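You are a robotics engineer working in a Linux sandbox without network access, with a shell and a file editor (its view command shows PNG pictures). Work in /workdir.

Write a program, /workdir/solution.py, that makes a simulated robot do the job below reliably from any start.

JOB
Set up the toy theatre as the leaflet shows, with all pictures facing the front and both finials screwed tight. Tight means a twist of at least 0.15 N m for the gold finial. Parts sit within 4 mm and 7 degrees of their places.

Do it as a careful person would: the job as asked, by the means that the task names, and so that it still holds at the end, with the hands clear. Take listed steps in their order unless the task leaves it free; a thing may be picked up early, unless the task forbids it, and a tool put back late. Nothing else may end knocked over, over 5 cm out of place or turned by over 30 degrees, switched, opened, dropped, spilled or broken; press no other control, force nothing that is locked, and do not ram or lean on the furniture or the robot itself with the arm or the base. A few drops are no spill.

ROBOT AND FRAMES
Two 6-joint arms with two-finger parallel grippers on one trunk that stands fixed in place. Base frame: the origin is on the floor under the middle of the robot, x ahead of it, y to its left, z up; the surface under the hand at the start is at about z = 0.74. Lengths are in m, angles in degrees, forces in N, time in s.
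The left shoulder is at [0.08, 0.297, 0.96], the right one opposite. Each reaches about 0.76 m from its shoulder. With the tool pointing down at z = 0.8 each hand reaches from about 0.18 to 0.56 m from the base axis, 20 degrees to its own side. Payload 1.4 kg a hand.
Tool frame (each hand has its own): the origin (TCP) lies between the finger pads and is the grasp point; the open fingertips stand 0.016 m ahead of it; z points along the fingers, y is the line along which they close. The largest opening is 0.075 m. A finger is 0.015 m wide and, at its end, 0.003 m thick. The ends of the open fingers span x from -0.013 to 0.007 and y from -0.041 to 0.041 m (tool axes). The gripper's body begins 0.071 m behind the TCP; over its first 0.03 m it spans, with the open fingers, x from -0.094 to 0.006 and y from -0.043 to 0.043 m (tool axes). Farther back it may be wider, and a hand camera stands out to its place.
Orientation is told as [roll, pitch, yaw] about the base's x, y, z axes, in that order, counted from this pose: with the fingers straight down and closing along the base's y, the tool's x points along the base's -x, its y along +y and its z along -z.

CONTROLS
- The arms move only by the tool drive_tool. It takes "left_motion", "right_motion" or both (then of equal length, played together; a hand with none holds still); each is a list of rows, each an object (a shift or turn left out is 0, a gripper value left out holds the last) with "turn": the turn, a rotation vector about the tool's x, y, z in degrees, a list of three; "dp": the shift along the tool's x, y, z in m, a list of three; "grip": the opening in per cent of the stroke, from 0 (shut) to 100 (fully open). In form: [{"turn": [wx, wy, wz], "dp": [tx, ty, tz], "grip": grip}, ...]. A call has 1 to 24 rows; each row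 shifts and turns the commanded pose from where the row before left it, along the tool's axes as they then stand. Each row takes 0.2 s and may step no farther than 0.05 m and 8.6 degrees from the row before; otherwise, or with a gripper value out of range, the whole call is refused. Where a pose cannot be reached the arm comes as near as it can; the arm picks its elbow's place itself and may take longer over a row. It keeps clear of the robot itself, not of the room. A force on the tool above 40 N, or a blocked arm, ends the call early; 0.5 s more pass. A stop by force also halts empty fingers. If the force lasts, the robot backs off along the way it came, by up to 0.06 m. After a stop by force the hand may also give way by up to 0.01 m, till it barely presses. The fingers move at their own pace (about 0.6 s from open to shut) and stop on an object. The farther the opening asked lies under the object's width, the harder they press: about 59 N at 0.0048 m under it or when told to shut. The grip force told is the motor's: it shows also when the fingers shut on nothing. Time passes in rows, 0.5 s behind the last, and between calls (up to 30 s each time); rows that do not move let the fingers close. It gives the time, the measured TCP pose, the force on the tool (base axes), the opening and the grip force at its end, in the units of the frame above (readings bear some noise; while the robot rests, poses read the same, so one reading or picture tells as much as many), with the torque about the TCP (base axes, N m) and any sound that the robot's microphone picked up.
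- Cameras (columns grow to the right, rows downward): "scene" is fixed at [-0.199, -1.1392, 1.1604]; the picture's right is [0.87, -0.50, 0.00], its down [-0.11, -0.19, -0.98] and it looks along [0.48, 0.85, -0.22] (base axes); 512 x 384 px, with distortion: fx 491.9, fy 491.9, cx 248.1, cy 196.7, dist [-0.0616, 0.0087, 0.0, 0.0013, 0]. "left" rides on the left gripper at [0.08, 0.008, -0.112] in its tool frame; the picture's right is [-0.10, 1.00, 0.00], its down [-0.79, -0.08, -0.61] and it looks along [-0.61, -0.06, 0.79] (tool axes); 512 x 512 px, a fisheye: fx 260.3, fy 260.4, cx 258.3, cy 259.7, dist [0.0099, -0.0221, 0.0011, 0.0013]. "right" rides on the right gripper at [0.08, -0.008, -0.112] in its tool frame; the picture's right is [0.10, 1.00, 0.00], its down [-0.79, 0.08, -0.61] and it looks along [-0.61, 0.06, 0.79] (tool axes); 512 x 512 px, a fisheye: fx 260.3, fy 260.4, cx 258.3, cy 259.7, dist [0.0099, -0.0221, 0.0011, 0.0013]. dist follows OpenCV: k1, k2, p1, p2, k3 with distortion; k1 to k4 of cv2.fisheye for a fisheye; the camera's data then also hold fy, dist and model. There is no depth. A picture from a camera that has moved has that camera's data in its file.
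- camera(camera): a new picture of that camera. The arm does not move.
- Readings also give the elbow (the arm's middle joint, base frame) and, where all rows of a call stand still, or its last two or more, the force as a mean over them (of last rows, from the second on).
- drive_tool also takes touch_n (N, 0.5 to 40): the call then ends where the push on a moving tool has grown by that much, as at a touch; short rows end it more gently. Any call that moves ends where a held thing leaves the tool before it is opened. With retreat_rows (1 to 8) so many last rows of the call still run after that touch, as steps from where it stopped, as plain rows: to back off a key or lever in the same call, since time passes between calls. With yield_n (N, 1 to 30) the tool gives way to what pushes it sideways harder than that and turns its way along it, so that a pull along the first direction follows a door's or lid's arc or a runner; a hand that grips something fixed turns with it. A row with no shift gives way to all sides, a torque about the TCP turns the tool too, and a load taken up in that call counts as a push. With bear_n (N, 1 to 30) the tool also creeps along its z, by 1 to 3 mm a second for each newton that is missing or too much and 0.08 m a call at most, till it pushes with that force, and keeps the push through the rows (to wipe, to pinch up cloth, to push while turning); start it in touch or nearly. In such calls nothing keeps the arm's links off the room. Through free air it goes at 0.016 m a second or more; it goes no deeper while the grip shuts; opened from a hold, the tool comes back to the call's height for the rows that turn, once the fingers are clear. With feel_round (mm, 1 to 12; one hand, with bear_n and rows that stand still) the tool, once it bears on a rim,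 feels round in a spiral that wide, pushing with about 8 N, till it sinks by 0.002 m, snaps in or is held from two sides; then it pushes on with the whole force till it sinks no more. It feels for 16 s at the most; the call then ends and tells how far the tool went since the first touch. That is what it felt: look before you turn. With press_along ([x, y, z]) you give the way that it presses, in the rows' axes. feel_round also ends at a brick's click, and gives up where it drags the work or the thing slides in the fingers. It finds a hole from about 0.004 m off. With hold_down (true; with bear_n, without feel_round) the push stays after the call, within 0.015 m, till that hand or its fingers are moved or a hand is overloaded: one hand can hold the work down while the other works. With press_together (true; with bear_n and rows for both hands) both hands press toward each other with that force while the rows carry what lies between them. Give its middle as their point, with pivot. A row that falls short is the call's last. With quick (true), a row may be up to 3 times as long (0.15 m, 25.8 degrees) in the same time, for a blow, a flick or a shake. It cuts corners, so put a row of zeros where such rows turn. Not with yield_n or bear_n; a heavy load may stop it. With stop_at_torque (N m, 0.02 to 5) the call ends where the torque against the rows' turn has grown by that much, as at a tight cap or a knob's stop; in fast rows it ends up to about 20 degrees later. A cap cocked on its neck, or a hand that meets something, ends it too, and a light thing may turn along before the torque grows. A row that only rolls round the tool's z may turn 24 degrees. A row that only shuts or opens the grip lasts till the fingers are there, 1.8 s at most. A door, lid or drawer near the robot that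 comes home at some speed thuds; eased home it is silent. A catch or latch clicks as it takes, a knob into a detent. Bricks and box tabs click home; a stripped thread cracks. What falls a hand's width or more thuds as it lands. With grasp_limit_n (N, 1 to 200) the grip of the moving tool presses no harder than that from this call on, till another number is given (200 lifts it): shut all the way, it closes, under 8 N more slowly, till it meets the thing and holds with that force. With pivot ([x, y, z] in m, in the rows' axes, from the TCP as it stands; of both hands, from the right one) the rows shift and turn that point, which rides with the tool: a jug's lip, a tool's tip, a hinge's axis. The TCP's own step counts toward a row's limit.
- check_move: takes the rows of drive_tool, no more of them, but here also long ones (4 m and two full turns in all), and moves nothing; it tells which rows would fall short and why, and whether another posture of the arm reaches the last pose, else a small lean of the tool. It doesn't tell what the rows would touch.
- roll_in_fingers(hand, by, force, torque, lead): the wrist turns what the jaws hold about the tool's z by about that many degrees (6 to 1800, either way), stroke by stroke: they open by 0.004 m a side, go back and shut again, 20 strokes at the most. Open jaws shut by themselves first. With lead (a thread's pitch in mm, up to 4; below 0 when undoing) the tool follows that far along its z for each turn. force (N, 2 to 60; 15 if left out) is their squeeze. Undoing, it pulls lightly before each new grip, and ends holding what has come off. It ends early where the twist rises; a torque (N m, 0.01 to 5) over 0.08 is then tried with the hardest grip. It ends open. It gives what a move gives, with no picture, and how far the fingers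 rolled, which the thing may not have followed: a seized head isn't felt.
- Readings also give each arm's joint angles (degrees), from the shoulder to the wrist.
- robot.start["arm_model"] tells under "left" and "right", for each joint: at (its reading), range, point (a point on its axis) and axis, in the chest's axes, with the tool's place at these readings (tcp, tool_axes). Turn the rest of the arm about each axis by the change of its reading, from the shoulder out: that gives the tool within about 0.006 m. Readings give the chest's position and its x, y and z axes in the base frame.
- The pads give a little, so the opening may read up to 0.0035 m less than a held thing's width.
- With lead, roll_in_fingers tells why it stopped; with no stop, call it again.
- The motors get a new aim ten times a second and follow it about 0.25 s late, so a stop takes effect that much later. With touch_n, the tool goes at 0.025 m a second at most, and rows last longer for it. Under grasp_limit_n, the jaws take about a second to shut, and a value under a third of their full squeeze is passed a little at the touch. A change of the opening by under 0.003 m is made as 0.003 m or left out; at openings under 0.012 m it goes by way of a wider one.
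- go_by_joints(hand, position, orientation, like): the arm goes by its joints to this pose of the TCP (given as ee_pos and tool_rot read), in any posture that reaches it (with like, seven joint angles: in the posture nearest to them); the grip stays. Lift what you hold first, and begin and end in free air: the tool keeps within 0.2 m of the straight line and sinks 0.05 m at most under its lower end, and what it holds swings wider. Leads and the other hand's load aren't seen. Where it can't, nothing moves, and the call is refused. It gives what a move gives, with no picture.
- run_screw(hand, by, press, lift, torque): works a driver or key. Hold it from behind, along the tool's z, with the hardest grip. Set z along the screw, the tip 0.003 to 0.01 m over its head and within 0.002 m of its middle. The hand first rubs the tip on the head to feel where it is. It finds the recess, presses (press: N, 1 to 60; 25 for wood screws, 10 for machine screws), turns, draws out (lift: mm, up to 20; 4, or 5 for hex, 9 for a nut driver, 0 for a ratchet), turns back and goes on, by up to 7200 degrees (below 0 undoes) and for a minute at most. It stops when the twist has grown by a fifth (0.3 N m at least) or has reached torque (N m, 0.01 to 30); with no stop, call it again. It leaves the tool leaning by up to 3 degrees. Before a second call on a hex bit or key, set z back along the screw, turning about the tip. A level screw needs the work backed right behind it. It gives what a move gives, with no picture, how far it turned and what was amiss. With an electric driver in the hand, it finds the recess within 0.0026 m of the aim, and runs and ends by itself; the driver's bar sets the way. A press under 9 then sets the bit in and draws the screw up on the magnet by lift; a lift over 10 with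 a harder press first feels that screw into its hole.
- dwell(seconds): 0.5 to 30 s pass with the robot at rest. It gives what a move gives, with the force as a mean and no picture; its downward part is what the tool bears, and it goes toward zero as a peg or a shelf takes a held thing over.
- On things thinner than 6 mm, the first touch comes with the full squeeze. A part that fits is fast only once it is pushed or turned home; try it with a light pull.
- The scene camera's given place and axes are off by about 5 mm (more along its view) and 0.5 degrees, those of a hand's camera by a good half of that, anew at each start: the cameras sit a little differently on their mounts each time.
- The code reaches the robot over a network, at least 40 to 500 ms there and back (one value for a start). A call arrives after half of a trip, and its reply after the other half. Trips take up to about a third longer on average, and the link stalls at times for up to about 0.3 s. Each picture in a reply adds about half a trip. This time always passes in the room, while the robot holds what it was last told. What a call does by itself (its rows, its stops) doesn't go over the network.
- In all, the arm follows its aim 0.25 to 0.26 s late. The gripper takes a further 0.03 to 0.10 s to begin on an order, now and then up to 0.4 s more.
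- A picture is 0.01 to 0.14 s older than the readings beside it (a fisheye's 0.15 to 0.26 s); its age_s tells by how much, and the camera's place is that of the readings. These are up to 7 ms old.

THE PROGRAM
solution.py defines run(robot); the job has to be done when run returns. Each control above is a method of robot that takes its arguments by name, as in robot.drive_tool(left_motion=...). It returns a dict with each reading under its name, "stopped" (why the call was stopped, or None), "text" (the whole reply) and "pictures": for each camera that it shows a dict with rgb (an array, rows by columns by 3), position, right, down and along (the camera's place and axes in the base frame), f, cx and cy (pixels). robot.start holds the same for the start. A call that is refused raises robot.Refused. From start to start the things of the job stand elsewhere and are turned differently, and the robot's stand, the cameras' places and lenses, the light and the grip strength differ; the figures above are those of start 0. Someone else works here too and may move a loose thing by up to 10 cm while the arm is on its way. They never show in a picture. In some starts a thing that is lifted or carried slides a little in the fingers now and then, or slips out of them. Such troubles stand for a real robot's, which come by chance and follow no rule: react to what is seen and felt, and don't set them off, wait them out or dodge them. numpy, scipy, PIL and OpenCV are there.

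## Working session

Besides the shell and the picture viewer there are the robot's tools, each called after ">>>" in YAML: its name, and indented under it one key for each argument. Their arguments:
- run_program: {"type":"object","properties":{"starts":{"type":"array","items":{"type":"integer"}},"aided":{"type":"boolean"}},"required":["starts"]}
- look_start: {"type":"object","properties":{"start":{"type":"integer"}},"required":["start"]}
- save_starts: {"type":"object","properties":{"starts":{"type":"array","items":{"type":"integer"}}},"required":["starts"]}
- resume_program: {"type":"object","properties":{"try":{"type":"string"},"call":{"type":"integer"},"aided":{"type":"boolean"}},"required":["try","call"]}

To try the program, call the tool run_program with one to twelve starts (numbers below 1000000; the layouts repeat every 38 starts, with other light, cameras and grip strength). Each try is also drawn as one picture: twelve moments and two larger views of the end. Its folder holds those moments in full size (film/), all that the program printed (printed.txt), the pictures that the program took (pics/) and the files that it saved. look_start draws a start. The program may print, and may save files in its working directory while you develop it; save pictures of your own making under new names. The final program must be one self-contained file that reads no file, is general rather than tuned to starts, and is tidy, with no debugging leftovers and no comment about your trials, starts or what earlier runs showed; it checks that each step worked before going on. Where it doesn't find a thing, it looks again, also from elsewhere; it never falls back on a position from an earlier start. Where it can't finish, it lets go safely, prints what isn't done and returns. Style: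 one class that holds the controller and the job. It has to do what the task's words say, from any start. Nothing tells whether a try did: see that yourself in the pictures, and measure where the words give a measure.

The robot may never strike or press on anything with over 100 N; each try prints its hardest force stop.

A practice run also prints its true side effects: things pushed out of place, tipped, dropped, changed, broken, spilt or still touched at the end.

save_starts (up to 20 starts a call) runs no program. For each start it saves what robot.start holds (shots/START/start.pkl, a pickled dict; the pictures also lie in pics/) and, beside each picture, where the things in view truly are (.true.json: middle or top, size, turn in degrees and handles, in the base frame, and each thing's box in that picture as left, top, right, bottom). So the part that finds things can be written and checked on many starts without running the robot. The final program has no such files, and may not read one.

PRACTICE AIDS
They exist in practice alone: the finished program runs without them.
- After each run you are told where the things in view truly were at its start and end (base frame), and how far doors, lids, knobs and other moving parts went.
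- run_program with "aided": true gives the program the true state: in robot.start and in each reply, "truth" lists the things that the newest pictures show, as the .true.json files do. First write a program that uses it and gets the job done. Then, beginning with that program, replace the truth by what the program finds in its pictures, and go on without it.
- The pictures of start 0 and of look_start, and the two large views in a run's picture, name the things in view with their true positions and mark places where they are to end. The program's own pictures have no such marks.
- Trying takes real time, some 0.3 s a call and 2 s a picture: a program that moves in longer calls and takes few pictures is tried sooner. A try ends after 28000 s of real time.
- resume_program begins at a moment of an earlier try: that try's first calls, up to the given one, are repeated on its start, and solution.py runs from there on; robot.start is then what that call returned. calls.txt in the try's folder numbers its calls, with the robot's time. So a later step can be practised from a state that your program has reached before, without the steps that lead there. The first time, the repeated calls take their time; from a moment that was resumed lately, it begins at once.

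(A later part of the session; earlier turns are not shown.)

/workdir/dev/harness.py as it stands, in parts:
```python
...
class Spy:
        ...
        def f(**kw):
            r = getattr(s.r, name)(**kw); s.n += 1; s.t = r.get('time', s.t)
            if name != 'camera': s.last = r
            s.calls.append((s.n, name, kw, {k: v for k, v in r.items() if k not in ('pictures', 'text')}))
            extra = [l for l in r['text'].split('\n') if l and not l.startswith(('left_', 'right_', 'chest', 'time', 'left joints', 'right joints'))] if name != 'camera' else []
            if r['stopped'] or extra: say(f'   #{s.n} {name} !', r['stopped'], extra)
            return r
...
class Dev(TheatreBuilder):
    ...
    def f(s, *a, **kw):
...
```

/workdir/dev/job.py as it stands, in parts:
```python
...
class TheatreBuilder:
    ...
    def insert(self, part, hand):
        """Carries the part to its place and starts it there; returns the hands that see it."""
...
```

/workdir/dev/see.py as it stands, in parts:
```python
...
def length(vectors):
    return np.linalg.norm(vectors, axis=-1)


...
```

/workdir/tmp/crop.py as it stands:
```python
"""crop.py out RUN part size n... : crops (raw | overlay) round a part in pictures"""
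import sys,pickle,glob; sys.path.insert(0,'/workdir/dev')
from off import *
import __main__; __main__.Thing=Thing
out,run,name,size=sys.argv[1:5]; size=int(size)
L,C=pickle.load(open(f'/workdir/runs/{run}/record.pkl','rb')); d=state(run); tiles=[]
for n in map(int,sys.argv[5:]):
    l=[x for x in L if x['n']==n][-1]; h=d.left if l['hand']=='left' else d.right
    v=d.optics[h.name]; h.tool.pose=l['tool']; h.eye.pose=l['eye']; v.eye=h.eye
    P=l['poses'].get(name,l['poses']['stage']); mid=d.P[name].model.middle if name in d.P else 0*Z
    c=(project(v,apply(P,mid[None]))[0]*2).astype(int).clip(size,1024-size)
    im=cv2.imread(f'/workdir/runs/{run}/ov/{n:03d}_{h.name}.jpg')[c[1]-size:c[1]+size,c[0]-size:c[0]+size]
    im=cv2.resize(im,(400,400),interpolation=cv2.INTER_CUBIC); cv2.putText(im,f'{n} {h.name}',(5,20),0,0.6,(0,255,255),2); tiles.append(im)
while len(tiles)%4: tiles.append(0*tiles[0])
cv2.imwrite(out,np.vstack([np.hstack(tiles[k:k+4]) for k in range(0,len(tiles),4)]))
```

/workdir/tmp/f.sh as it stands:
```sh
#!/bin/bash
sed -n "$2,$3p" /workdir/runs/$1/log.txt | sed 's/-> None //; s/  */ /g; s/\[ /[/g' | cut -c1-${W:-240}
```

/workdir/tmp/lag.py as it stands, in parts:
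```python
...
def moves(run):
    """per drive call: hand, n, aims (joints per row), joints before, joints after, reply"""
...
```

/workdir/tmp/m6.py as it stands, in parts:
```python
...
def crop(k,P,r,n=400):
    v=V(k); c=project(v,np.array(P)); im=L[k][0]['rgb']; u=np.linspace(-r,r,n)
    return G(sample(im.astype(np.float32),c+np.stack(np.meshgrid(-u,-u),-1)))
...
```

View /workdir/tmp/m.png

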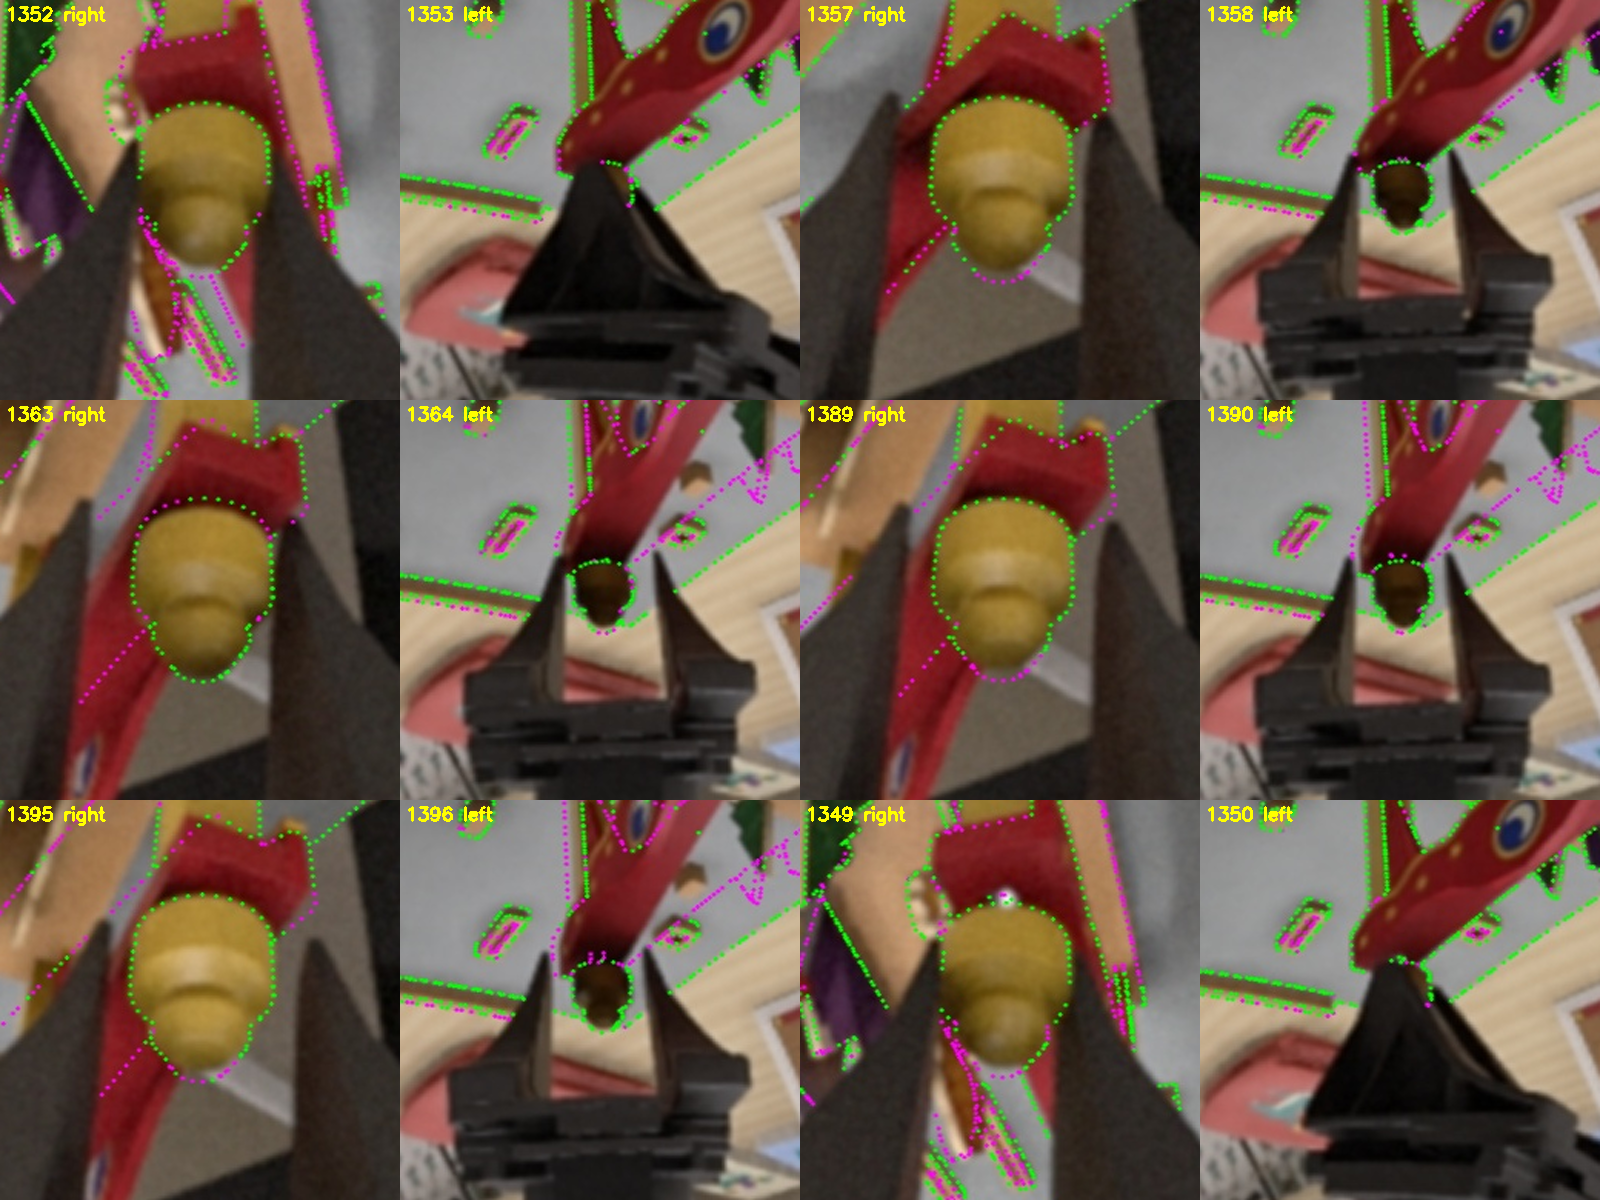

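```bash
cd /workdir
cat > tmp/t5.py <<'E'
import sys; sys.path.insert(0,'/workdir/tmp')
from lag import *
for run in sys.argv[1:]:
  M=moves(run)
  for h in('left','right'):
    m=[x for x in M if x.hand==h]
    R=np.array([x.r[h+'_joint angles'] for x in m]); A=np.array([x.after for x in m])
    R=R[:,[0,1,3,4,5,6]]
    for j in range(6):
        a,b=np.polyfit(A[:,j],R[:,j],1); print(h,j,round(a,4),round(b,2),'res',np.std(R[:,j]-a*A[:,j]-b).round(3),end=' | ')
    print()
    # lag against the reported joints
    Q=np.array([(R[:,j]-np.polyfit(A[:,j],R[:,j],1)[1])/np.polyfit(A[:,j],R[:,j],1)[0] for j in range(6)]).T
    aims=np.array([x.aims[-1] for x in m]); still=np.array([length(x.aims[-1]-x.aims[-2])<0.05 for x in m]); d=A-np.array([x.before for x in m])
    for name,B in (('ik',A),('rep',Q)):
        lag=aims-B; s=name
        for j in range(6):
            up=lag[still&(d[:,j]>0.4),j]; dn=lag[still&(d[:,j]<-0.4),j]
            s+=f' | {np.median(up):.2f}({1.48*np.median(abs(up-np.median(up))):.2f}) {np.median(dn):.2f}({1.48*np.median(abs(dn-np.median(dn))):.2f})'
        print(s)
E
python tmp/t5.py 031_start50 031_start74
```

```text
left 0 -0.9999 0.0 res 0.036 | left 1 0.9997 0.02 res 0.108 | left 2 0.9991 0.06 res 0.21 | left 3 0.9991 0.05 res 0.131 | left 4 0.9998 89.99 res 0.041 | left 5 1.0 -0.0 res 0.048 | 
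ik | 0.17(0.06) -0.13(0.11) | 0.35(0.31) -0.33(0.27) | 0.39(0.49) -0.38(0.54) | 0.24(0.42) -0.42(0.40) | 0.07(0.18) -0.28(0.23) | 0.12(0.24) -0.11(0.17)
rep | 0.19(0.07) -0.14(0.10) | 0.40(0.33) -0.35(0.29) | 0.40(0.48) -0.37(0.54) | 0.22(0.39) -0.40(0.39) | 0.07(0.12) -0.25(0.25) | 0.10(0.23) -0.12(0.17)
right 0 0.9999 0.0 res 0.035 | right 1 0.9997 0.01 res 0.062 | right 2 0.9998 0.01 res 0.105 | right 3 0.9999 0.0 res 0.082 | right 4 -1.0001 90.0 res 0.043 | right 5 -1.0 -0.0 res 0.049 | 
ik | 0.19(0.15) -0.13(0.08) | 0.40(0.28) -0.40(0.42) | 0.57(0.50) -0.29(0.53) | 0.26(0.44) -0.45(0.41) | 0.02(0.23) -0.18(0.23) | 0.12(0.23) -0.17(0.20)
rep | 0.19(0.18) -0.11(0.06) | 0.39(0.34) -0.40(0.33) | 0.54(0.51) -0.27(0.51) | 0.27(0.42) -0.45(0.42) | 0.04(0.24) -0.18(0.27) | 0.14(0.17) -0.16(0.18)
left 0 -0.9998 0.0 res 0.035 | left 1 0.9997 0.01 res 0.057 | left 2 0.9998 0.03 res 0.091 | left 3 0.9998 0.01 res 0.073 | left 4 0.9997 89.98 res 0.044 | left 5 1.0 -0.0 res 0.045 | 
ik | 0.13(0.17) -0.14(0.10) | 0.22(0.29) -0.43(0.41) | 0.50(0.50) -0.11(0.46) | 0.05(0.32) -0.44(0.49) | 0.37(0.40) -0.09(0.32) | 0.24(0.33) -0.21(0.24)
rep | 0.15(0.15) -0.16(0.08) | 0.21(0.33) -0.44(0.37) | 0.55(0.51) -0.09(0.38) | 0.08(0.39) -0.49(0.48) | 0.32(0.30) -0.13(0.30) | 0.23(0.30) -0.24(0.21)
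right 0 1.0 -0.0 res 0.037 | right 1 0.9997 -0.01 res 0.055 | right 2 0.9991 0.09 res 0.091 | right 3 0.9991 0.03 res 0.07 | right 4 -0.9996 90.0 res 0.038 | right 5 -0.9999 0.01 res 0.049 | 
ik | 0.19(0.04) -0.12(0.04) | 0.27(0.26) -0.19(0.28) | 0.55(0.63) -0.27(0.32) | 0.07(0.45) -0.25(0.80) | 0.29(0.09) -0.27(0.15) | 0.13(0.19) -0.39(0.51)
rep | 0.16(0.06) -0.14(0.10) | 0.26(0.24) -0.20(0.26) | 0.53(0.66) -0.27(0.56) | 0.08(0.44) -0.23(0.58) | 0.29(0.18) -0.34(0.14) | 0.11(0.10) -0.39(0.62)
```

```bash
cd /workdir && for r in 75 67 74; do grep -n "!!" runs/031_start$r/log.txt | cut -c1-130; echo; done; n=$(grep -n "fingers missed the left post" runs/031_start67/log.txt | head -1 | cut -d: -f1); tmp/f.sh 031_start67 $((n-22)) $((n+2))
```

```text
387:#267 !! peck: the oak tree doesn't go in
855:#589 !! install: the right post doesn't sit right
1073:#747 !! peck: the right finial doesn't go in
1224:#862 !! peck: the right finial doesn't go in
1482:#1036 !! take: the right hand finds no free way
1710:#1201 !! install: no hand can take the flower bank to its place
1756:#1216 !! install: no hand can take the flower bank to its place

402:#229 !! install: the mountain doesn't sit right
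592:#344 !! take: the fingers missed the left post
1008:#675 !! screw: the left finial isn't seen where it should be
1065:#704 !! take: the fingers missed the left finial
1114:#719 !! install: no hand can take the left finial to its place
1163:#733 !! install: no hand can take the left finial to its place
1212:#747 !! install: no hand can take the left finial to its place

795:#444 !! install: no hand can take the arch to its place
839:#457 !! install: no hand can take the arch to its place
884:#471 !! install: no hand can take the arch to its place
929:#485 !! install: no hand can take the arch to its place
974:#499 !! install: no hand can take the arch to its place

 #332 align ok 0.3s [(588, 0.84), (957, 0.82)] {'stage': (353, 0.95), 'right post': (436, 0.78)} l[-0.3 0.2 -0.1 -0. -0. 0.1] r[-0. 0. 0. -0. -0. -0.] pt[-0.5 2.4 -0.1 1.2 0.2 -0.3]
 seen 0.94 col 0.40 miss [0.1 -0.6 0.9 0. -0.6 0.8] tilt [0.5 0.1 -0.3]
 #333 < move left [346.8 -169.9 892.9] 0.002 9.8s F[-1.2 0.7 -1.2] w15.2 err[1.3 -0.7 2. 0.1 0. -0.1]
 #334 < set_opening left 0.025 2.5s F[0.2 0.7 -0.5] w25.0
 #334 < press_home 41.3s 
 #335 < move left [346.8 -146.6 938.9] 2.7s F[0.4 0. 0.4] w25.0 err[2. -0.4 0.1 -0.4 -0.1 0.2]
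 #337 align ok 0.3s [(595, 0.87), (998, 0.82)] {'stage': (362, 0.92), 'right post': (464, 0.83)} l[0.1 -1.6 0.9 0.1 0.2 0.1] r[-0. 0. 0. 0. 0. 0.] pt[-0.7 0.1 -1.1 -0.7 -0.2 -0.2]
 seen 0.93 col 0.46 miss [0.5 -0.2 0.8 0.4 -0.2 0.9] tilt [-0.5 -0.2 -0.3]
#337 < install 152.9s 
== checkpoint 337 left post t=558.2
#337 > install left post
 #337 plan left post 3.3 l16 r16 1s
 #337 > take left post thing
 #338 < set_opening left 0.03 2.1s F[-0.3 0.9 -0.8] w30.0
 #339 < travel left [259. -48.3 796.7] -> True 2.9s F[-0.2 3.2 0.2] w30.0 err[3.8 -1.7 2.3 -0.5 -0.1 0.1]
 #340 align ok 0.2s [(641, 0.86)] {'stage': (310, 0.87), 'left post': (213, 0.85)} l[1.6 1.3 1.7 0.1 0.3 -0.3] pt[-1.5 0.4 0.4 0.4 0.4 -5.3]
 seen 0.89 col 0.55
 #341 < move left [266. -48.5 766.3] 1.9s F[-0.3 1.9 0.7] w30.0 err[4.3 -3.2 1.5 -0.5 -0.5 -0.1]
 #342 align ok 0.3s [(543, 0.81)] {'stage': (269, 0.9), 'left post': (159, 0.64)} l[-0.7 -1.3 0.1 -0. -0. 0.2] pt[-0.7 0. 0.4 -0. 0.1 -1.7]
 seen 0.78 col 0.47
 #343 < move left [266.5 -48.9 765.8] 1.4s F[-1.1 1.1 0.1] w30.0 err[3.4 -1.2 0.9 -0.4 -0.3 -0.1]
 #344 < set_opening left 0 1.4s F[-0.6 1.1 0.7] w22.6
#344 !! take: the fingers missed the left post
== checkpoint 344 RECOVER t=570.1
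#345 < set_opening left 0.0316 1.4s F[-0.1 -0.2 0.5] w31.6
```

```bash
cd /workdir && tmp/f.sh 031_start67 620 645 | cut -c1-200; tmp/f.sh 031_start67 960 1066 | grep -v "align ok\|aim\|scan" | cut -c1-170 | awk 'NR<52 || NR>66'; python tmp/crop.py tmp/m.png 031_start67 "left post" 260 340 342; cp tmp/m.png tmp/m1.png
```

```text
 #356 > aim left array 0.3 1.134 [[0.3 0. 1. ],[0.2 -0.4 1. ],[0.5 -0.5 1.1]]
 #357 < travel left [407.4 -66.1 923.5] -> True 2.0s F[-2.3 3.1 -1.4] w0.0 err[1.8 0.4 6.4 -0.2 -0.4 0.5]
 #357 < aim -> True 2.4s 
 #358 align ok 0.1s [(579, 0.8)] {'stage': (257, 0.79)} l[-1.2 -0.5 -0.5 0. -0.1 0.1]
 #358 < scan -> [thing] 3.7s 
 #358 locate 4 views 35s left post [-133.9 -3. -8.7] arch [-25.1 -170.2 10.4] right finial [-119.9 -314.4 -4.3] left finial [-102. -212. -4.5]
#358 < search 52.7s 
#358 > install left post
 #358 plan left post 3.0 l16 r16 1s
 #358 > take left post thing
 #359 < set_opening left 0.03 20.4s F[-0.4 0.3 -0.2] w30.0
 #360 < travel left [265. -47.3 798.2] -> True 1.9s F[1. -2.5 -0.2] w30.0 err[5.7 -2.3 5.1 -0.9 -0.5 0.3]
 #361 align ok 0.2s [(598, 0.87)] {'stage': (302, 0.89), 'left post': (210, 0.82)} l[1.7 1.4 1.2 0.1 0.2 -0.1] pt[-2.1 0.6 0.7 0.2 0.7 -1.1]
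 seen 0.89 col 0.53
 #362 < move left [267. -47.5 766.7] 1.9s F[-0.6 0.6 0.5] w30.0 err[2.7 -1.1 0.6 -0. -0.4 0.2]
 #363 align ok 0.2s [(537, 0.86)] {'stage': (258, 0.94), 'left post': (157, 0.77)} l[-0.1 -0.6 -0.4 -0. 0. 0.1] pt[-0.8 0.1 0.5 0.1 0.2 -0.3]
 seen 0.73 col 0.46
 #364 < move left [267.1 -48. 766.1] 1.1s F[0.2 -2.4 -1.1] w30.0 err[2.9 -3.1 2.5 -0.4 -0.4 0.2]
 #365 < set_opening left 0 2.1s F[-0.5 0.2 0.3] w15.2
 #365 < take 29.7s 
 #366 < move left [269.5 -50. 798.1] 3.7s F[0.2 0.2 -1. ] w15.2 err[1.5 0.2 1.1 -0.3 -0.1 -0. ]
 #366 > hand_over left post left thing
 #367 < travel left [320.1 20.1 886.9] -> True 4.1s F[0.2 -1.3 -0.5] w15.2 err[2.4 -2.1 -2. 0.3 -0.7 0.1]
 #368 < set_opening right 0.036 1.5s F[-0.5 0. -0.2] w35.9
 #369 < travel right [267.2 -87.1 960.4] -> True 4.7s F[1.6 2.3 1.6] w35.9 err[2.3 -1.6 1.9 -0.2 -0.3 -0.4]
 #371 align ok 0.3s [(623, 0.89), (953, 0.7)] {'stage': (472, 0.69), 'left post': (271, 0.87)} l[-0.5 -0. 0.5 0.1 -0.1 -0.1] r[-0.8 -0.5 -0.7 -0. 0.2 -0.3] pt[2. -0.5 -0.9 -0.2 -0.4 -0.2]
 #628 < move right [346.1 20.4 932.6] 0.002 3.8s F[1.1 2. 1.6] w22.2 err[2.2 2.5 3.8 0.3 -0.4 -0. ]
 seen 0.88 col 0.42 miss [1.3 1.1 9.2 1.3 1.1 9.2] tilt [0.3 -0.4 0.1]
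 #631 < move right [347. 21.9 942.8] 0.004 3.9s F[-0.5 -1.4 -0.7] w22.2 err[1.7 2.1 2.8 0.6 -0.4 -0.2]
 seen 0.88 col 0.47 miss [1.8 2.2 19.1 1.8 2.2 19.1] tilt [0.6 -0.4 -0.2]
 #634 < move right [344.7 20.3 932.3] 0.002 3.8s F[1.6 1.1 -0.1] w22.2 err[1.4 2.1 3. 0.6 -0.5 -0.1]
 seen 0.85 col 0.45 miss [0. 0.1 8.1 0. 0.1 8.1] tilt [0.5 -0.5 -0.2]
 #637 < move right [346.8 21.8 942.8] 0.004 4.1s F[-0.8 -0.9 -1.7] w22.2 err[1. 1.6 2.2 0.4 -0.4 0.1]
 seen 0.89 col 0.45 miss [1.6 2.2 18.4 1.6 2.2 18.4] tilt [0.4 -0.4 0.1]
 #640 < move right [346.1 19. 932.4] 0.002 3.5s F[1.5 1.7 1.5] w22.2 err[2.7 3. 3.8 0.7 -0.6 0.3]
 seen 0.89 col 0.46 miss [1.2 0.8 9.2 1.2 0.8 9.2] tilt [0.7 -0.5 0.5]
 #643 < move right [346.8 22.1 942.8] 0.004 4.0s F[-1.6 -1.2 -0.7] w22.2 err[2.4 2. 2.4 0.2 -0.4 0. ]
 seen 0.88 col 0.47 miss [2.8 1.9 18.6 2.8 1.9 18.6] tilt [0.2 -0.5 -0.1]
 #646 < move right [345. 21.5 932.3] 0.002 4.3s F[1.4 1.2 -1. ] w22.2 err[1.8 1.9 4.4 0.4 -0.4 -0.2]
 seen 0.89 col 0.45 miss [1.2 0.5 9.2 1.2 0.5 9.2] tilt [0.3 -0.3 -0.4]
 #649 < move right [346.8 22.2 942.8] 0.004 4.3s F[-0.8 -1.3 -0.2] w22.2 err[1. 1.7 2.2 0.4 -0.4 0.1]
 seen 0.87 col 0.47 miss [1.1 1.6 18.7 1.1 1.6 18.7] tilt [0.4 -0.4 -0. ]
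 #652 < move right [344.4 19.9 932.2] 0.002 4.4s F[1.1 1.4 -0.2] w22.2 err[2.2 2. 3. 0.8 -0.6 0.3]
 seen 0.89 col 0.45 miss [-0.1 -0.5 8.2 -0.1 -0.5 8.2] tilt [0.7 -0.6 0.4]
 #655 < move right [346.7 22.7 942.7] 0.004 4.7s F[-1.8 -0.7 -0.2] w22.2 err[1.3 1.4 1.8 0.4 -0.3 0.2]
 seen 0.88 col 0.44 miss [1.3 1.4 18.2 1.3 1.4 18.2] tilt [0.4 -0.3 0.2]
 #658 < move right [346.3 22.1 932.3] 0.002 4.3s F[1.8 1.3 1.6] w22.2 err[2.2 2.8 3.7 0.6 -0.5 -0.2]
 seen 0.86 col 0.44 miss [1.7 1.7 9. 1.7 1.7 9. ] tilt [0.6 -0.4 -0.1]
 #661 < move right [346.7 23.4 942.8] 0.004 4.3s F[-1. -1.2 -1.2] w22.2 err[1.6 1.5 1.6 0.3 -0.4 -0.1]
 seen 0.88 col 0.47 miss [2.1 2. 17.8 2.1 2. 17.8] tilt [0.3 -0.4 -0.2]
 #664 < move right [343.7 21.6 932.2] 0.002 4.2s F[0.5 1.7 0.2] w22.2 err[2.3 1.4 2.1 0.1 -0.1 -0.1]
 seen 0.85 col 0.44 miss [0. -0.7 7.2 0. -0.7 7.2] tilt [0.1 -0.2 -0.2]
 #666 < peck 138.2s 
 #666 < insert -> [right,left] 169.7s 
 #666 > screw left finial right [right,left]
 #668 sweep 29 False J6 -112 Tz 0.03 F [-1.7 -2.1 -0.3] err [1.5 2.6 2.5]
 #669 < set_opening right 0.036 2.9s F[-0.6 -0.9 0.2] w36.3
 #670 drive_tool ! None ['heard: thud']
 #671 sweep 38 False J6 111 Tz -0.03 F [-1.7 -1.4 -0.7] err [1.3 2.2 1.1]
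#675 !! screw: the left finial isn't seen where it should be
== checkpoint 675 RECOVER t=1186.5
#676 < set_opening left 0.009 1.2s F[-1.5 -0.1 -0.3] w10.1
#677 < move left [368.5 182.2 1007.6] 1.6s F[0.7 -0.6 -0.7] w10.1 err[-1.7 -2.2 0.7 -0.5 -0.5 -0.3]
#678 < move right [352.9 25.4 957.7] 1.7s F[-1.5 -1. -0.6] w36.3 err[2.4 2.3 1.2 0.6 -0.7 0.3]
#678 > search [left finial] [[0.3 0. 0.9]]
 #679 < set_opening left 0 0.8s F[1.3 -0.6 0. ] w0.0
 #680 < travel left [370.9 139.9 909.3] -> True 1.7s F[3.8 -0.4 0.7] w0.0 err[0.4 -0.7 3.7 -0.8 -0.7 -0.3]
 #682 < set_opening right 0 1.1s F[-0.1 0.8 0.4] w0.0
 #683 < travel right [398.6 -367.2 922.7] -> True 2.8s F[2.8 0.6 0.1] w0.0 err[3.6 4.6 0.6 0.8 -0.7 0.2]
 #686 < travel right [494.8 -356.9 925.6] -> True 5.4s F[-5.8 1.6 -2.2] w0.0 err[1.2 3.1 0.6 0.5 -0.5 0.2]
 #688 < travel left [430. -70.1 929.1] -> True 4.1s F[-2.4 2.3 -0.7] w0.0 err[-3.8 -1.5 2.7 -0.3 -0.2 0.1]
 #689 locate 4 views 2s left finial [-124.6 192.2 10.8]
#689 < search 23.3s 
#689 > install left finial
 #689 plan left finial 1.8 l24 1s
 #689 > take left finial thing
 #690 < set_opening left 0.038 2.6s F[-0.1 -0.5 1. ] w37.8
```

View /workdir/tmp/m1.png

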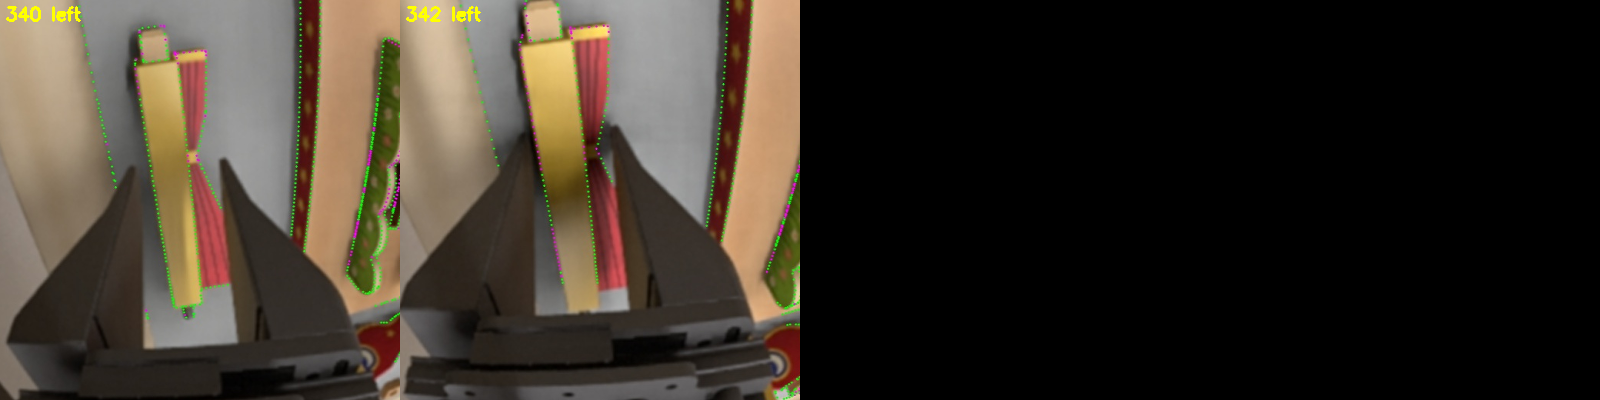

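```bash
cd /workdir && for r in 030_start8 031_start75 031_start67; do echo == $r; grep -n "> screw" runs/$r/log.txt | cut -d: -f1 | while read n; do tmp/f.sh $r $((n-8)) $((n+34)) | grep "seen\|sweep\|< move\|screw" | head -14 | cut -c1-120; echo; done; done
```

```text
== 030_start8
 #368 < move right [391.8 -187.3 944.8] 0.004 3.6s F[4.5 2.9 0.5] w22.3 err[0.3 -0. -0. 0.2 -0.2 0.1]
 seen 0.88 col 0.59 miss [-0.3 0.1 15.9 -0.3 0.1 15.9] tilt [0. -0. 0.1]
 #371 < move right [391.5 -187. 934.2] 0.002 4.5s F[-0.1 0.7 1.7] w22.3 err[0.5 0.3 -0.6 0.1 -0.1 0.1]
 seen 0.88 col 0.58 miss [0.2 0.9 5.4 0.2 0.9 5.4] tilt [0.2 -0.2 0.3]
 #373 > screw right finial right [right,left]
 #375 sweep 30 False J6 -109 Tz 0.05 F [1.6 0.3 -0.9] err [0.1 0.3 -2. ]
 #378 sweep 40 False J6 112 Tz -0.06 F [1.5 0.5 -0.7] err [0.1 0. 0.5]
 seen 0.96 col 0.64 miss [-0.5 0.6 4.8 -0.5 0.6 4.8] tilt [0. 0.5 -174.1]
 #383 sweep 39 False J6 -109 Tz 0.05 F [0.4 0.2 2.4] err [-1.1 0.5 4.9]
 #386 sweep 40 False J6 112 Tz -0.08 F [1.3 0.2 0.6] err [0.5 0.1 -0. ]
 #389 sweep 39 False J6 -109 Tz 0.06 F [3. -0.7 0. ] err [-0.3 0. -0.9]
 #392 sweep 40 False J6 112 Tz -0.05 F [1.5 1.2 0.5] err [0.4 0. 0.5]
 seen 0.95 col 0.67 miss [-0.1 0.3 4.2 -0.1 0.3 4.2] tilt [0. 0.5 -174.1]
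 #397 sweep 39 False J6 -108 Tz 0.05 F [0.4 -0.8 -0.7] err [-0.1 -0.5 -0.3]

 #479 < move right [397.1 10.7 943.3] 0.004 3.5s F[1.7 1.9 0.8] w22.3 err[-0. 0.4 -0.3 -0.2 0.1 -0.1]
 seen 0.89 col 0.50 miss [-1.1 0.8 15.6 -1.1 0.8 15.6] tilt [-0.1 0.1 0.2]
 #482 < move right [397.6 10.7 932.7] 0.002 5.1s F[0.9 2.1 0.5] w22.3 err[0.6 0.7 1.4 0.6 -0.1 0. ]
 seen 0.92 col 0.50 miss [-0.2 0.3 6.4 -0.2 0.3 6.4] tilt [0.5 -0.1 0.1]
 #484 > screw left finial right [right,left]
 #485 sweep 17 False J6 -61 Tz 0.0 F [-1.5 -1.1 -1.2] err [-2.1 0.9 -0. ]
 #487 sweep 22 False J6 64 Tz 0.01 F [1.7 2.1 0.6] err [-0.1 -0.1 -0.5]
 seen 0.98 col 0.45 miss [-0.5 1.6 6.6 -0.5 1.6 6.6] tilt [-0.2 1. -95.7]
 #491 sweep 21 False J6 -60 Tz 0.02 F [2.2 1.5 3.2] err [-0.6 1. 5.1]
 #493 sweep 22 False J6 64 Tz -0.03 F [-1.7 -1.6 -0.7] err [0. 0.1 -0. ]
 #495 sweep 21 False J6 -61 Tz 0.01 F [-1.8 -0.4 -0.1] err [-0.1 1.2 -0.1]
 #497 sweep 22 False J6 64 Tz -0.03 F [-1.4 -0.5 -0.7] err [-0.2 0.4 0.2]
 seen 0.98 col 0.47 miss [-0.5 1.2 5.7 -0.5 1.2 5.7] tilt [-0.2 1. -95.7]
 #501 sweep 21 False J6 -60 Tz 0.07 F [-1.2 -0.5 0.6] err [-0.8 0.9 -0.2]

== 031_start75
 #882 < move right [393.4 -123.6 941.5] 0.004 4.6s F[1.4 0.6 -0.5] w22.1 err[-0.5 1.3 -0.7 0.1 0.3 0. ]
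 seen 0.87 col 0.69 miss [1.2 -1.4 15.1 1.2 -1.4 15.1] tilt [0.1 0.3 -0.1]
 #884 < move right [391.6 -121.5 931. ] 0.002 5.4s F[1.9 1.2 0.7] w22.1 err[1. -1. 1.2 -0. -0.1 -0.1]
 seen 0.86 col 0.70 miss [0.9 -1.4 6.6 0.9 -1.4 6.6] tilt [-0.1 -0. -0.1]
 #885 > screw right finial right [right]
 #886 sweep 13 False J6 15 Tz 0.07 F [-0.1 0.9 0.9] err [2.8 -0.6 -0.2]
 #888 sweep 14 False J6 88 Tz -0.02 F [1.4 1.4 -0.1] err [1. -0.3 1.9]
 seen 0.93 col 0.75 miss [2. -2.5 5.3 2. -2.5 5.3] tilt [-0.1 -0.4 -71.6]
 #891 sweep 13 False J6 15 Tz 0.06 F [-0.6 0. 1.5] err [1.9 -0.2 2.4]
 #893 sweep 14 False J6 88 Tz -0.01 F [-0.4 0.9 0. ] err [0.2 -0.1 2.1]
 #895 sweep 13 False J6 15 Tz 0.09 F [0.2 -0.2 -0.2] err [3.1 -0.6 2.1]
 #897 sweep 14 False J6 88 Tz -0.03 F [0.9 0.7 -0.1] err [0.4 -0.1 1.6]
 seen 0.96 col 0.74 miss [1.8 -2.3 4.7 1.8 -2.3 4.7] tilt [-0.1 -0.4 -71.6]
 #900 sweep 13 False J6 15 Tz 0.04 F [0. -0.1 0.5] err [3.4 -0.5 1.4]

 #1082 < move right [396.2 68. 942.1] 0.004 3.0s F[-1.6 -1.9 -1.3] w22.3 err[-0.1 1.6 3.8 0.7 -0.6 0.2]
 seen 0.91 col 0.37 miss [-0.8 3.2 20.1 -0.8 3.2 20.1] tilt [0.8 -0.6 0.3]
 #1085 < move right [396.2 66.1 931.7] 0.002 3.4s F[1.5 2.1 2.5] w22.3 err[0.1 2.8 0.8 0.3 -0.3 0.2]
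 seen 0.86 col 0.33 miss [-0.7 2.1 6.2 -0.7 2.1 6.2] tilt [0.2 -0.2 0.3]
 #1087 > screw left finial right [right,left]
 #1088 sweep 20 False J6 -66 Tz 0.03 F [-1.4 -2.9 -2.1] err [0.4 0.7 0.9]
 #1090 sweep 22 False J6 65 Tz -0.04 F [-0.9 0.9 0.9] err [-0.2 1.8 2.6]
 seen 0.94 col 0.30 miss [-0.5 1.2 7.1 -0.5 1.2 7.1] tilt [0.3 0.2 -113.9]
 #1094 sweep 21 False J6 -66 Tz 0.06 F [-0.7 -1.9 -2. ] err [0.4 0.8 2.3]
 #1096 sweep 22 False J6 65 Tz 0.01 F [2.7 2.8 1.4] err [-0.1 1.8 2.8]
 #1098 sweep 21 False J6 -66 Tz 0.07 F [-5.6 -8.2 -1.6] err [-0.5 1.4 2.5]
 #1100 sweep 22 False J6 65 Tz 0.0 F [-2.2 -1.4 -1.5] err [-0.8 1.3 2.8]
 seen 0.95 col 0.29 miss [-0.7 1.7 6.5 -0.7 1.7 6.5] tilt [0.3 0.2 -113.9]
 #1104 sweep 21 False J6 -65 Tz 0.04 F [-0.3 -2.6 -0.3] err [-0.7 0.9 3.1]

== 031_start67
 #493 < move right [347.7 -174.4 942. ] 0.004 3.7s F[0.5 -0.6 0.8] w22.6 err[-0.3 -0.2 -1.4 -0. -0. 0.2]
 seen 0.90 col 0.58 miss [-0. 0.9 14.3 -0. 0.9 14.3] tilt [0.1 -0.1 0.3]
 #496 < move right [347.5 -175. 932.2] 0.002 5.5s F[0.5 -0.5 2.5] w22.6 err[0.2 1.3 0.2 0.2 -0.1 0.1]
 seen 0.92 col 0.56 miss [0.1 1.5 5.6 0.1 1.5 5.6] tilt [0.2 -0.1 0. ]
 #498 > screw right finial right [right,left]
 #500 sweep 31 False J6 -110 Tz 0.05 F [0.9 0. 0.3] err [0.5 0.2 -0.4]
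 #503 sweep 41 False J6 114 Tz -0.03 F [1.1 0.2 0.1] err [0.8 0.1 0.5]
 seen 0.92 col 0.64 miss [-0.5 0.8 6.1 -0.5 0.8 6.1] tilt [0.6 0. -179.7]
 #508 sweep 40 False J6 -110 Tz 0.03 F [0.9 0.4 2.1] err [0.4 0.8 -0.1]
 #511 sweep 41 False J6 114 Tz 0.01 F [-0.5 -0.5 0. ] err [1.1 1.1 0.2]
 #514 sweep 40 False J6 -110 Tz 0.04 F [1. 0.3 -0.4] err [-0.3 1.2 -0. ]
 #517 sweep 41 False J6 114 Tz 0.0 F [0.2 0.9 0.7] err [1.3 0. -0. ]
 seen 0.92 col 0.60 miss [-1.7 1.4 5.3 -1.7 1.4 5.3] tilt [0.6 0. -179.7]
 #522 sweep 40 False J6 -110 Tz 0.06 F [1.9 0.6 -0.4] err [0.1 1.1 -0.6]

 #661 < move right [346.7 23.4 942.8] 0.004 4.3s F[-1. -1.2 -1.2] w22.2 err[1.6 1.5 1.6 0.3 -0.4 -0.1]
 seen 0.88 col 0.47 miss [2.1 2. 17.8 2.1 2. 17.8] tilt [0.3 -0.4 -0.2]
 #664 < move right [343.7 21.6 932.2] 0.002 4.2s F[0.5 1.7 0.2] w22.2 err[2.3 1.4 2.1 0.1 -0.1 -0.1]
 seen 0.85 col 0.44 miss [0. -0.7 7.2 0. -0.7 7.2] tilt [0.1 -0.2 -0.2]
 #666 > screw left finial right [right,left]
 #668 sweep 29 False J6 -112 Tz 0.03 F [-1.7 -2.1 -0.3] err [1.5 2.6 2.5]
 #671 sweep 38 False J6 111 Tz -0.03 F [-1.7 -1.4 -0.7] err [1.3 2.2 1.1]
#675 !! screw: the left finial isn't seen where it should be
#677 < move left [368.5 182.2 1007.6] 1.6s F[0.7 -0.6 -0.7] w10.1 err[-1.7 -2.2 0.7 -0.5 -0.5 -0.3]
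#678 < move right [352.9 25.4 957.7] 1.7s F[-1.5 -1. -0.6] w36.3 err[2.4 2.3 1.2 0.6 -0.7 0.3]
```

```bash
cd /workdir
grep -n "locate\|plan arch\|shel\|pull_board\|drag_board\|make_way\|checkpoint" runs/031_start74/log.txt | cut -c1-210 | head -50; tmp/f.sh 031_start75 1470 1482 | cut -c1-200; n=$(grep -n "> inspect" runs/031_start75/log.txt | head -1 | cut -d: -f1); W=900 tmp/f.sh 031_start75 $n $((n+16)) | grep align
```

```text
27:  #8 locate 3 views 47s left post [  75.3 -242.7   65.2] right post [-198.2 -372.8  -12.6] arch [-156.2    6.    -1.9] right finial [-120.4 -313.6   -3.1] left finial [-120.1 -235.1   -2.9]
29:== checkpoint 8 step t=18.0
32:== checkpoint 8 flower bank t=18.0
81:== checkpoint 38 creature t=83.1
132:== checkpoint 67 pine tree t=125.6
135:  #67 > make_way pine tree 6.291
147:    #67 > pull_board left 0.06
148:      #67 > drag_board left 0.06
177:      #90 < drag_board -> None 72.0s 
197:        #96 locate 3 views 29s left post [  65.3 -240.    65. ] right post [-199.2 -374.2  -11.6] arch [-183.6   -9.6    1.7] right finial [-124.3 -326.4   -2.7] left finial [-130.6 -246.8   -3. ]
199:    #96 < pull_board -> None 112.2s 
200:  #96 < make_way -> True 124.2s 
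255:== checkpoint 133 oak tree t=254.4
308:== checkpoint 166 tower t=295.7
311:  #166 > make_way tower 7.143
323:    #166 > pull_board right 0.11
324:      #166 > shelve right post
325:        #166 > shelf right post
330:        #166 < shelf -> [5.165,thing,[ 539.7 -140.1  754. ]] 7.1s 
353:      #181 < shelve -> True 63.2s 
354:      #181 > drag_board right 0.11
392:      #213 < drag_board -> None 123.0s 
412:        #220 locate 3 views 31s left post [ -24.6 -247.2   65.4] right post [-160.2 -220.7   -8.6] arch [-238.8   17.2   -2.7] right finial [-225.2 -305.1   -2.8] left finial [-219.8 -225.5   -2.8]
414:    #220 < pull_board -> None 231.4s 
415:  #220 < make_way -> True 240.7s 
466:== checkpoint 250 mountain t=465.7
533:== checkpoint 295 night sky t=528.3
536:  #295 > make_way night sky inf
544:    #295 > pull_board left 0.06
545:      #295 > drag_board left 0.06
578:      #322 < drag_board -> None 96.7s 
598:        #329 locate 3 views 27s left post [ -34.7 -243.2   65.1] right post [-171.7 -227.4   -8.8] arch [-269.5    2.5   -2.5] right finial [-230.7 -237.8   -3.6] left finial [-229.8 -317.3   -3.1]
600:    #329 < pull_board -> None 137.9s 
601:  #329 < make_way -> True 141.5s 
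655:== checkpoint 364 left post t=660.9
719:== checkpoint 402 right post t=720.5
784:== checkpoint 444 arch t=783.0
786:  #444 plan arch inf 0s
787:  #444 > make_way arch inf
788:    #444 > shelve arch inf
789:      #444 > shelf arch
790:      #444 < shelf -> [inf,None,None] 2.0s 
791:    #444 < shelve -> False 2.0s 
792:    #444 plan arch inf 0s
793:    #444 plan arch inf 0s
794:  #444 < make_way -> False 2.8s 
796:== checkpoint 444 RECOVER t=783.0
827:  #457 locate 4 views 21s arch [-269.6    3.5   -2.3] right finial [-230.5 -236.7   -3.7] left finial [-229.8 -317.2   -3.7]
830:  #457 plan arch inf 0s
831:  #457 > make_way arch inf
 #1035 plan left finial 4.5 r24 1s
 #1035 > take left finial thing
 #1036 < set_opening right 0.038 1.1s F[0.1 0.2 -0.9] w36.1
 #1036 > park left
 #1036 < travel left [270. 360. 970.] -> False 3.9s F[-0.1 0.9 0.1] w0.0 err[89.2 -681.7 -77.6 -54.4 -40.5 35.9]
 #1036 < travel left [220. 450. 940.] -> False 4.0s F[-0.1 0.9 0.1] w0.0 err[139.2 -771.7 -47.6 -54.4 -40.5 35.9]
 #1036 < park -> False 7.8s 
 #1036 < travel right [349. -340.4 804.2] -> False 3.5s F[0.1 0.2 -0.9] w36.1 err[39.1 217.3 160.2 -7.2 45.7 162.5]
 #1036 > park left
 #1036 < travel left [270. 360. 970.] -> False 3.8s F[-0.1 0.9 0.1] w0.0 err[89.2 -681.7 -77.6 -54.4 -40.5 35.9]
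 #1036 < travel left [220. 450. 940.] -> False 3.6s F[-0.1 0.9 0.1] w0.0 err[139.2 -771.7 -47.6 -54.4 -40.5 35.9]
 #1036 < park -> False 7.4s 
#1036 !! take: the right hand finds no free way
 #1201 align ok 1.2s [(2265, 0.82), (2137, 0.77)] {'stage': (459, 0.84), 'flower bank': (179, 0.77), 'creature': (209, 0.79), 'pine tree': (160, 0.53), 'oak tree': (232, 0.75), 'tower': (315, 0.7), 'mountain': (385, 0.85), 'night sky': (571, 0.67), 'left post': (185, 0.79), 'right post': (216, 0.95), 'arch': (154, 0.95), 'right finial': (83, 0.93), 'left finial': (93, 0.87)} l[2.2 0.2 -1.5 -0.3 0.1 -0.2] r[-0.4 -0.3 -0.2 0.1 -0.2 0.1] st[-0.1 -0.3 0. 0. 0. 0. ] pt[-0.9 0. 0. -0. 1.3 -0. ] pt[0.2 -0. 0.1 -0. 0.1 0. ] pt[0. -0. -0. 0. -0. 0.1] pt[0.3 -0. 0. 0. -0.2 -0.1] pt[-0. 0. 0.1 -0. 0.1 0.4] pt[0. 0. 0. 0. 0.1 -0. ] pt[0.3 -0.1 -0.4 0.1 -0. -0.1] pt[-0.1 -0.1 0.2 -0.6 -0.2 -0.5] pt[-0. -0. 0. 1.2 0.3 -0.5]
```

```bash
cd /workdir && cat dev/see.py | sed -n 255,409p
```

```text
def to_rays(view, pixels):
    """World directions of pixels."""
    flat = (pixels - view.centre) / view.focal
    radius = np.linalg.norm(flat, axis=-1, keepdims=True)
    angle = radius
    for _ in range(6):
        angle = radius / np.polyval(view.lens, np.minimum(angle, 1.4) ** 2)
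    return np.concatenate([unit(flat) * np.sin(angle), np.cos(angle)], -1) @ world(view.eye)[:3, :3].T


def in_picture(view, pixels, margin=4):
    return ((pixels > margin) & (pixels < np.array(view.rgb.shape[1::-1]) - 1 - margin)).all(-1) & (
        np.linalg.norm(pixels - view.centre, axis=-1) < 1.08 * view.focal[0] - margin)


def sample(image, pixels):
    pixels = pixels.astype(np.float32)
    return cv2.remap(image, pixels[..., 0], pixels[..., 1], cv2.INTER_CUBIC, borderMode=cv2.BORDER_REPLICATE)


def look_along(view, pixels, nodes):
    """What the model shows at these pixels: the index of the node (-1: none), the paint and the distance."""
    origin, rays = world(view.eye)[:3, 3], to_rays(view, pixels)
    owners, paints, depths = np.full(len(rays), -1), np.full(len(rays), PAINT['unknown']), np.full(len(rays), 9.0)
    for index, node in enumerate(nodes + view.blinds):
        place = world(node)
        middle = apply(place, node.model.middle) - origin
        some = np.flatnonzero(middle @ middle - np.maximum(rays @ middle, 0) ** 2 < node.model.radius ** 2)
        if len(some):
            face, depth = cast(origin, rays[some], apply(place, node.model.faces))
            nearer = depth < depths[some]
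            some = some[nearer]
            owners[some], paints[some], depths[some] = index, node.model.paints[face[nearer]], depth[nearer]
    return owners, paints, depths


def outlines(view, nodes, wanted):
    """The visible points of the wanted nodes' edges at which two different paints meet."""
    found = []
    for node in wanted:
        points = apply(inverse(world(view.eye)) @ world(node), node.model.points)
        runs = node.model.runs @ (inverse(world(view.eye)) @ world(node))[:3, :3].T
        pixels = to_pixels(view, points)
        along = to_pixels(view, points + MM * runs) - pixels
        keep = np.flatnonzero(in_picture(view, pixels) & (np.linalg.norm(along, axis=1) > 0.12))
        found.append((np.full(len(keep), [n is node for n in nodes].index(True)), node.model.points[keep],
                      pixels[keep], unit(along[keep, ::-1] * (1, -1)), np.linalg.norm(points[keep], axis=1)))
    owner, points, pixels, normals, depth = (np.concatenate(each) for each in zip(*found))
    owners, paints, depths = (each.reshape(2, -1) for each in
                              look_along(view, np.r_[pixels - 0.6 * normals, pixels + 0.6 * normals], nodes))
    own = (owners == owner) & (np.abs(depths - depth) < 0.006 + 0.03 * depth)
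    hidden = (depths < depth - 0.003) & ~own
    keep = np.flatnonzero(own.any(0) & ~hidden.any(0) & (paints[0] != paints[1]))
    keep = keep[thin_out(np.c_[pixels[keep] / 2.5, paints[:, keep].T], 1)]
    return Thing(view=view, owner=owner[keep], points=points[keep], pixels=pixels[keep], normals=normals[keep],
                 paints=paints[:, keep], nodes=nodes)


def find_steps(marks, reach, most=5):
    """Searches the picture across each outline point for steps in colour like the expected one."""
    offsets = np.arange(-reach - 2, reach + 2.1, 0.5)
    lines = marks.pixels[:, None] + offsets[:, None] * marks.normals[:, None]
    along = marks.normals[:, None, ::-1] * (1, -1)
    colours = sum(sample(marks.view.rgb, lines + side * along) for side in (-1, 0, 1)) / 3
    light = np.maximum(colours, 0) ** 1.5
    slope = light[:, 4:-2] - light[:, 2:-4]
    slope = np.linalg.norm(slope - 0.6 * slope.mean(-1, keepdims=True), axis=-1)
    before, here, after = slope[:, :-2], slope[:, 1:-1], slope[:, 2:]
    peak = (here > before) & (here >= after)
    places = offsets[4:-4] + 0.25 * peak * (after - before) / (2 * here - before - after + 1e-9)
    tones = tone(colours)
    seen = tones[:, 7:-1] - tones[:, 1:-7]
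    expected = (TONES[marks.paints[1]] - TONES[marks.paints[0]])[:, None]
    shaded = expected + np.clip(seen - expected, -0.2, 0.2) * Z
    size = np.linalg.norm(seen, axis=-1)
    alike = np.clip(np.sum(unit(seen) * unit(shaded), -1), 0, 1) ** 2
    alike[(marks.paints == PAINT['unknown']).any(0)] = 0.5
    enough = np.clip(0.3 * np.linalg.norm(expected, axis=-1), 0.08, 0.3)
    merit = peak * alike * size ** 2 / (size ** 2 + enough ** 2) * in_picture(marks.view, lines[:, 4:-4], 1)
    best = np.argsort(-merit, 1)[:, :most]
    return np.take_along_axis(places, best, 1), np.take_along_axis(merit, best, 1)


def offsets_of(all_marks):
    """How far across its edge each outline point now lies from where it was marked (pixels)."""
    result = []
    for marks in all_marks:
        back = inverse(world(marks.view.eye))
        poses = np.array([back @ world(node) for node in marks.nodes])[marks.owner]
        points = np.einsum('nij,nj->ni', poses[:, :3, :3], marks.points) + poses[:, :3, 3]
        result.append(np.sum((to_pixels(marks.view, points) - marks.pixels) * marks.normals, 1))
    return np.concatenate(result)


def fit(views, nodes, wanted, free, rounds=3):
    """Moves the free frames, given as (node, uncertainty), till the wanted nodes' outlines lie on the pictures' edges.

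    Returns for each wanted node the number of its outline points and the share of them that was found."""
    starts = [node.pose for node, _ in free]
    ends = np.cumsum([doubt.shape[1] for _, doubt in free])

    def place(values):
        for (node, doubt), start, some in zip(free, starts, np.split(values, ends[:-1])):
            node.pose = nudge(start, doubt @ some)

    values, unity = np.zeros(ends[-1]), np.eye(ends[-1])
    chance = np.random.default_rng(0)
    covariance = unity
    for round_ in range(rounds):
        all_marks = [outlines(view, nodes, wanted) for view in views]
        owner = np.concatenate([marks.owner for marks in all_marks])
        found = np.zeros(len(owner), bool)
        if len(owner) == 0:
            break
        slopes = []
        for step in unity:
            place(values + 0.01 * step)
            slopes.append(offsets_of(all_marks) / 0.01)
        slopes = np.array(slopes).T
        doubt = np.linalg.norm(slopes, axis=1) * 0.25 ** round_
        reach = int(np.clip(2.5 * np.percentile(doubt, 85), 3, 45))
        steps, merits = (np.concatenate(each) for each in zip(*(find_steps(marks, reach) for marks in all_marks
                                                                if len(marks.owner))))

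        def settle(change, widths):
            for width in widths:
                misses = steps - (slopes @ change)[:, None]
                weights = merits * np.exp(-0.5 * (misses / width) ** 2)
                total = weights.sum(1)
                trust = total / (total + 0.1) * np.minimum(1, total + 0.3) / (2 * width) ** 2
                normal = slopes.T @ (trust[:, None] * slopes) + unity
                pull = slopes.T @ (trust * np.sum(weights * misses, 1) / (total + 1e-9))
                change = change + np.linalg.solve(normal, pull - values - change)
            return weights.max(1).sum() - np.sum((values + change) ** 2), change, normal, misses

        tries = [(0 * values, reach / 2), (0 * values, 1.5)]
        if round_ == 0 and reach > 4:
            guesses = chance.normal(size=(1500, len(values)))
            some = chance.permutation(len(steps))[:300]
            misses = steps[some] - (guesses @ slopes[some].T)[..., None]
            worth = np.max(merits[some] * np.exp(-0.5 * (misses / (reach / 8 + 1)) ** 2), -1).sum(1)
            tries += [(guess, reach / 8 + 1) for guess in guesses[np.argsort(-worth)[:10]]]
        _, change, normal, misses = max((settle(guess, np.geomspace(width, 0.8, 12)) for guess, width in tries),
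                                        key=lambda each: each[0])
        values, covariance = values + change, np.linalg.inv(normal)
        place(values)
        found = ((np.abs(misses) < 1.2) & (merits > 0.15)).any(1)
    by_view = np.split(found, np.cumsum([len(marks.owner) for marks in all_marks])[:-1])
    mine = {node.name: owner == [n is node for n in nodes].index(True) for node in wanted}
    return Thing(count={name: int(own.sum()) for name, own in mine.items()},
                 share={name: float(found[own].sum() / max(1, own.sum())) for name, own in mine.items()},
                 by_view=[(len(some), some.sum() / max(1, len(some))) for some in by_view],
                 covariance=covariance, values=values)
```

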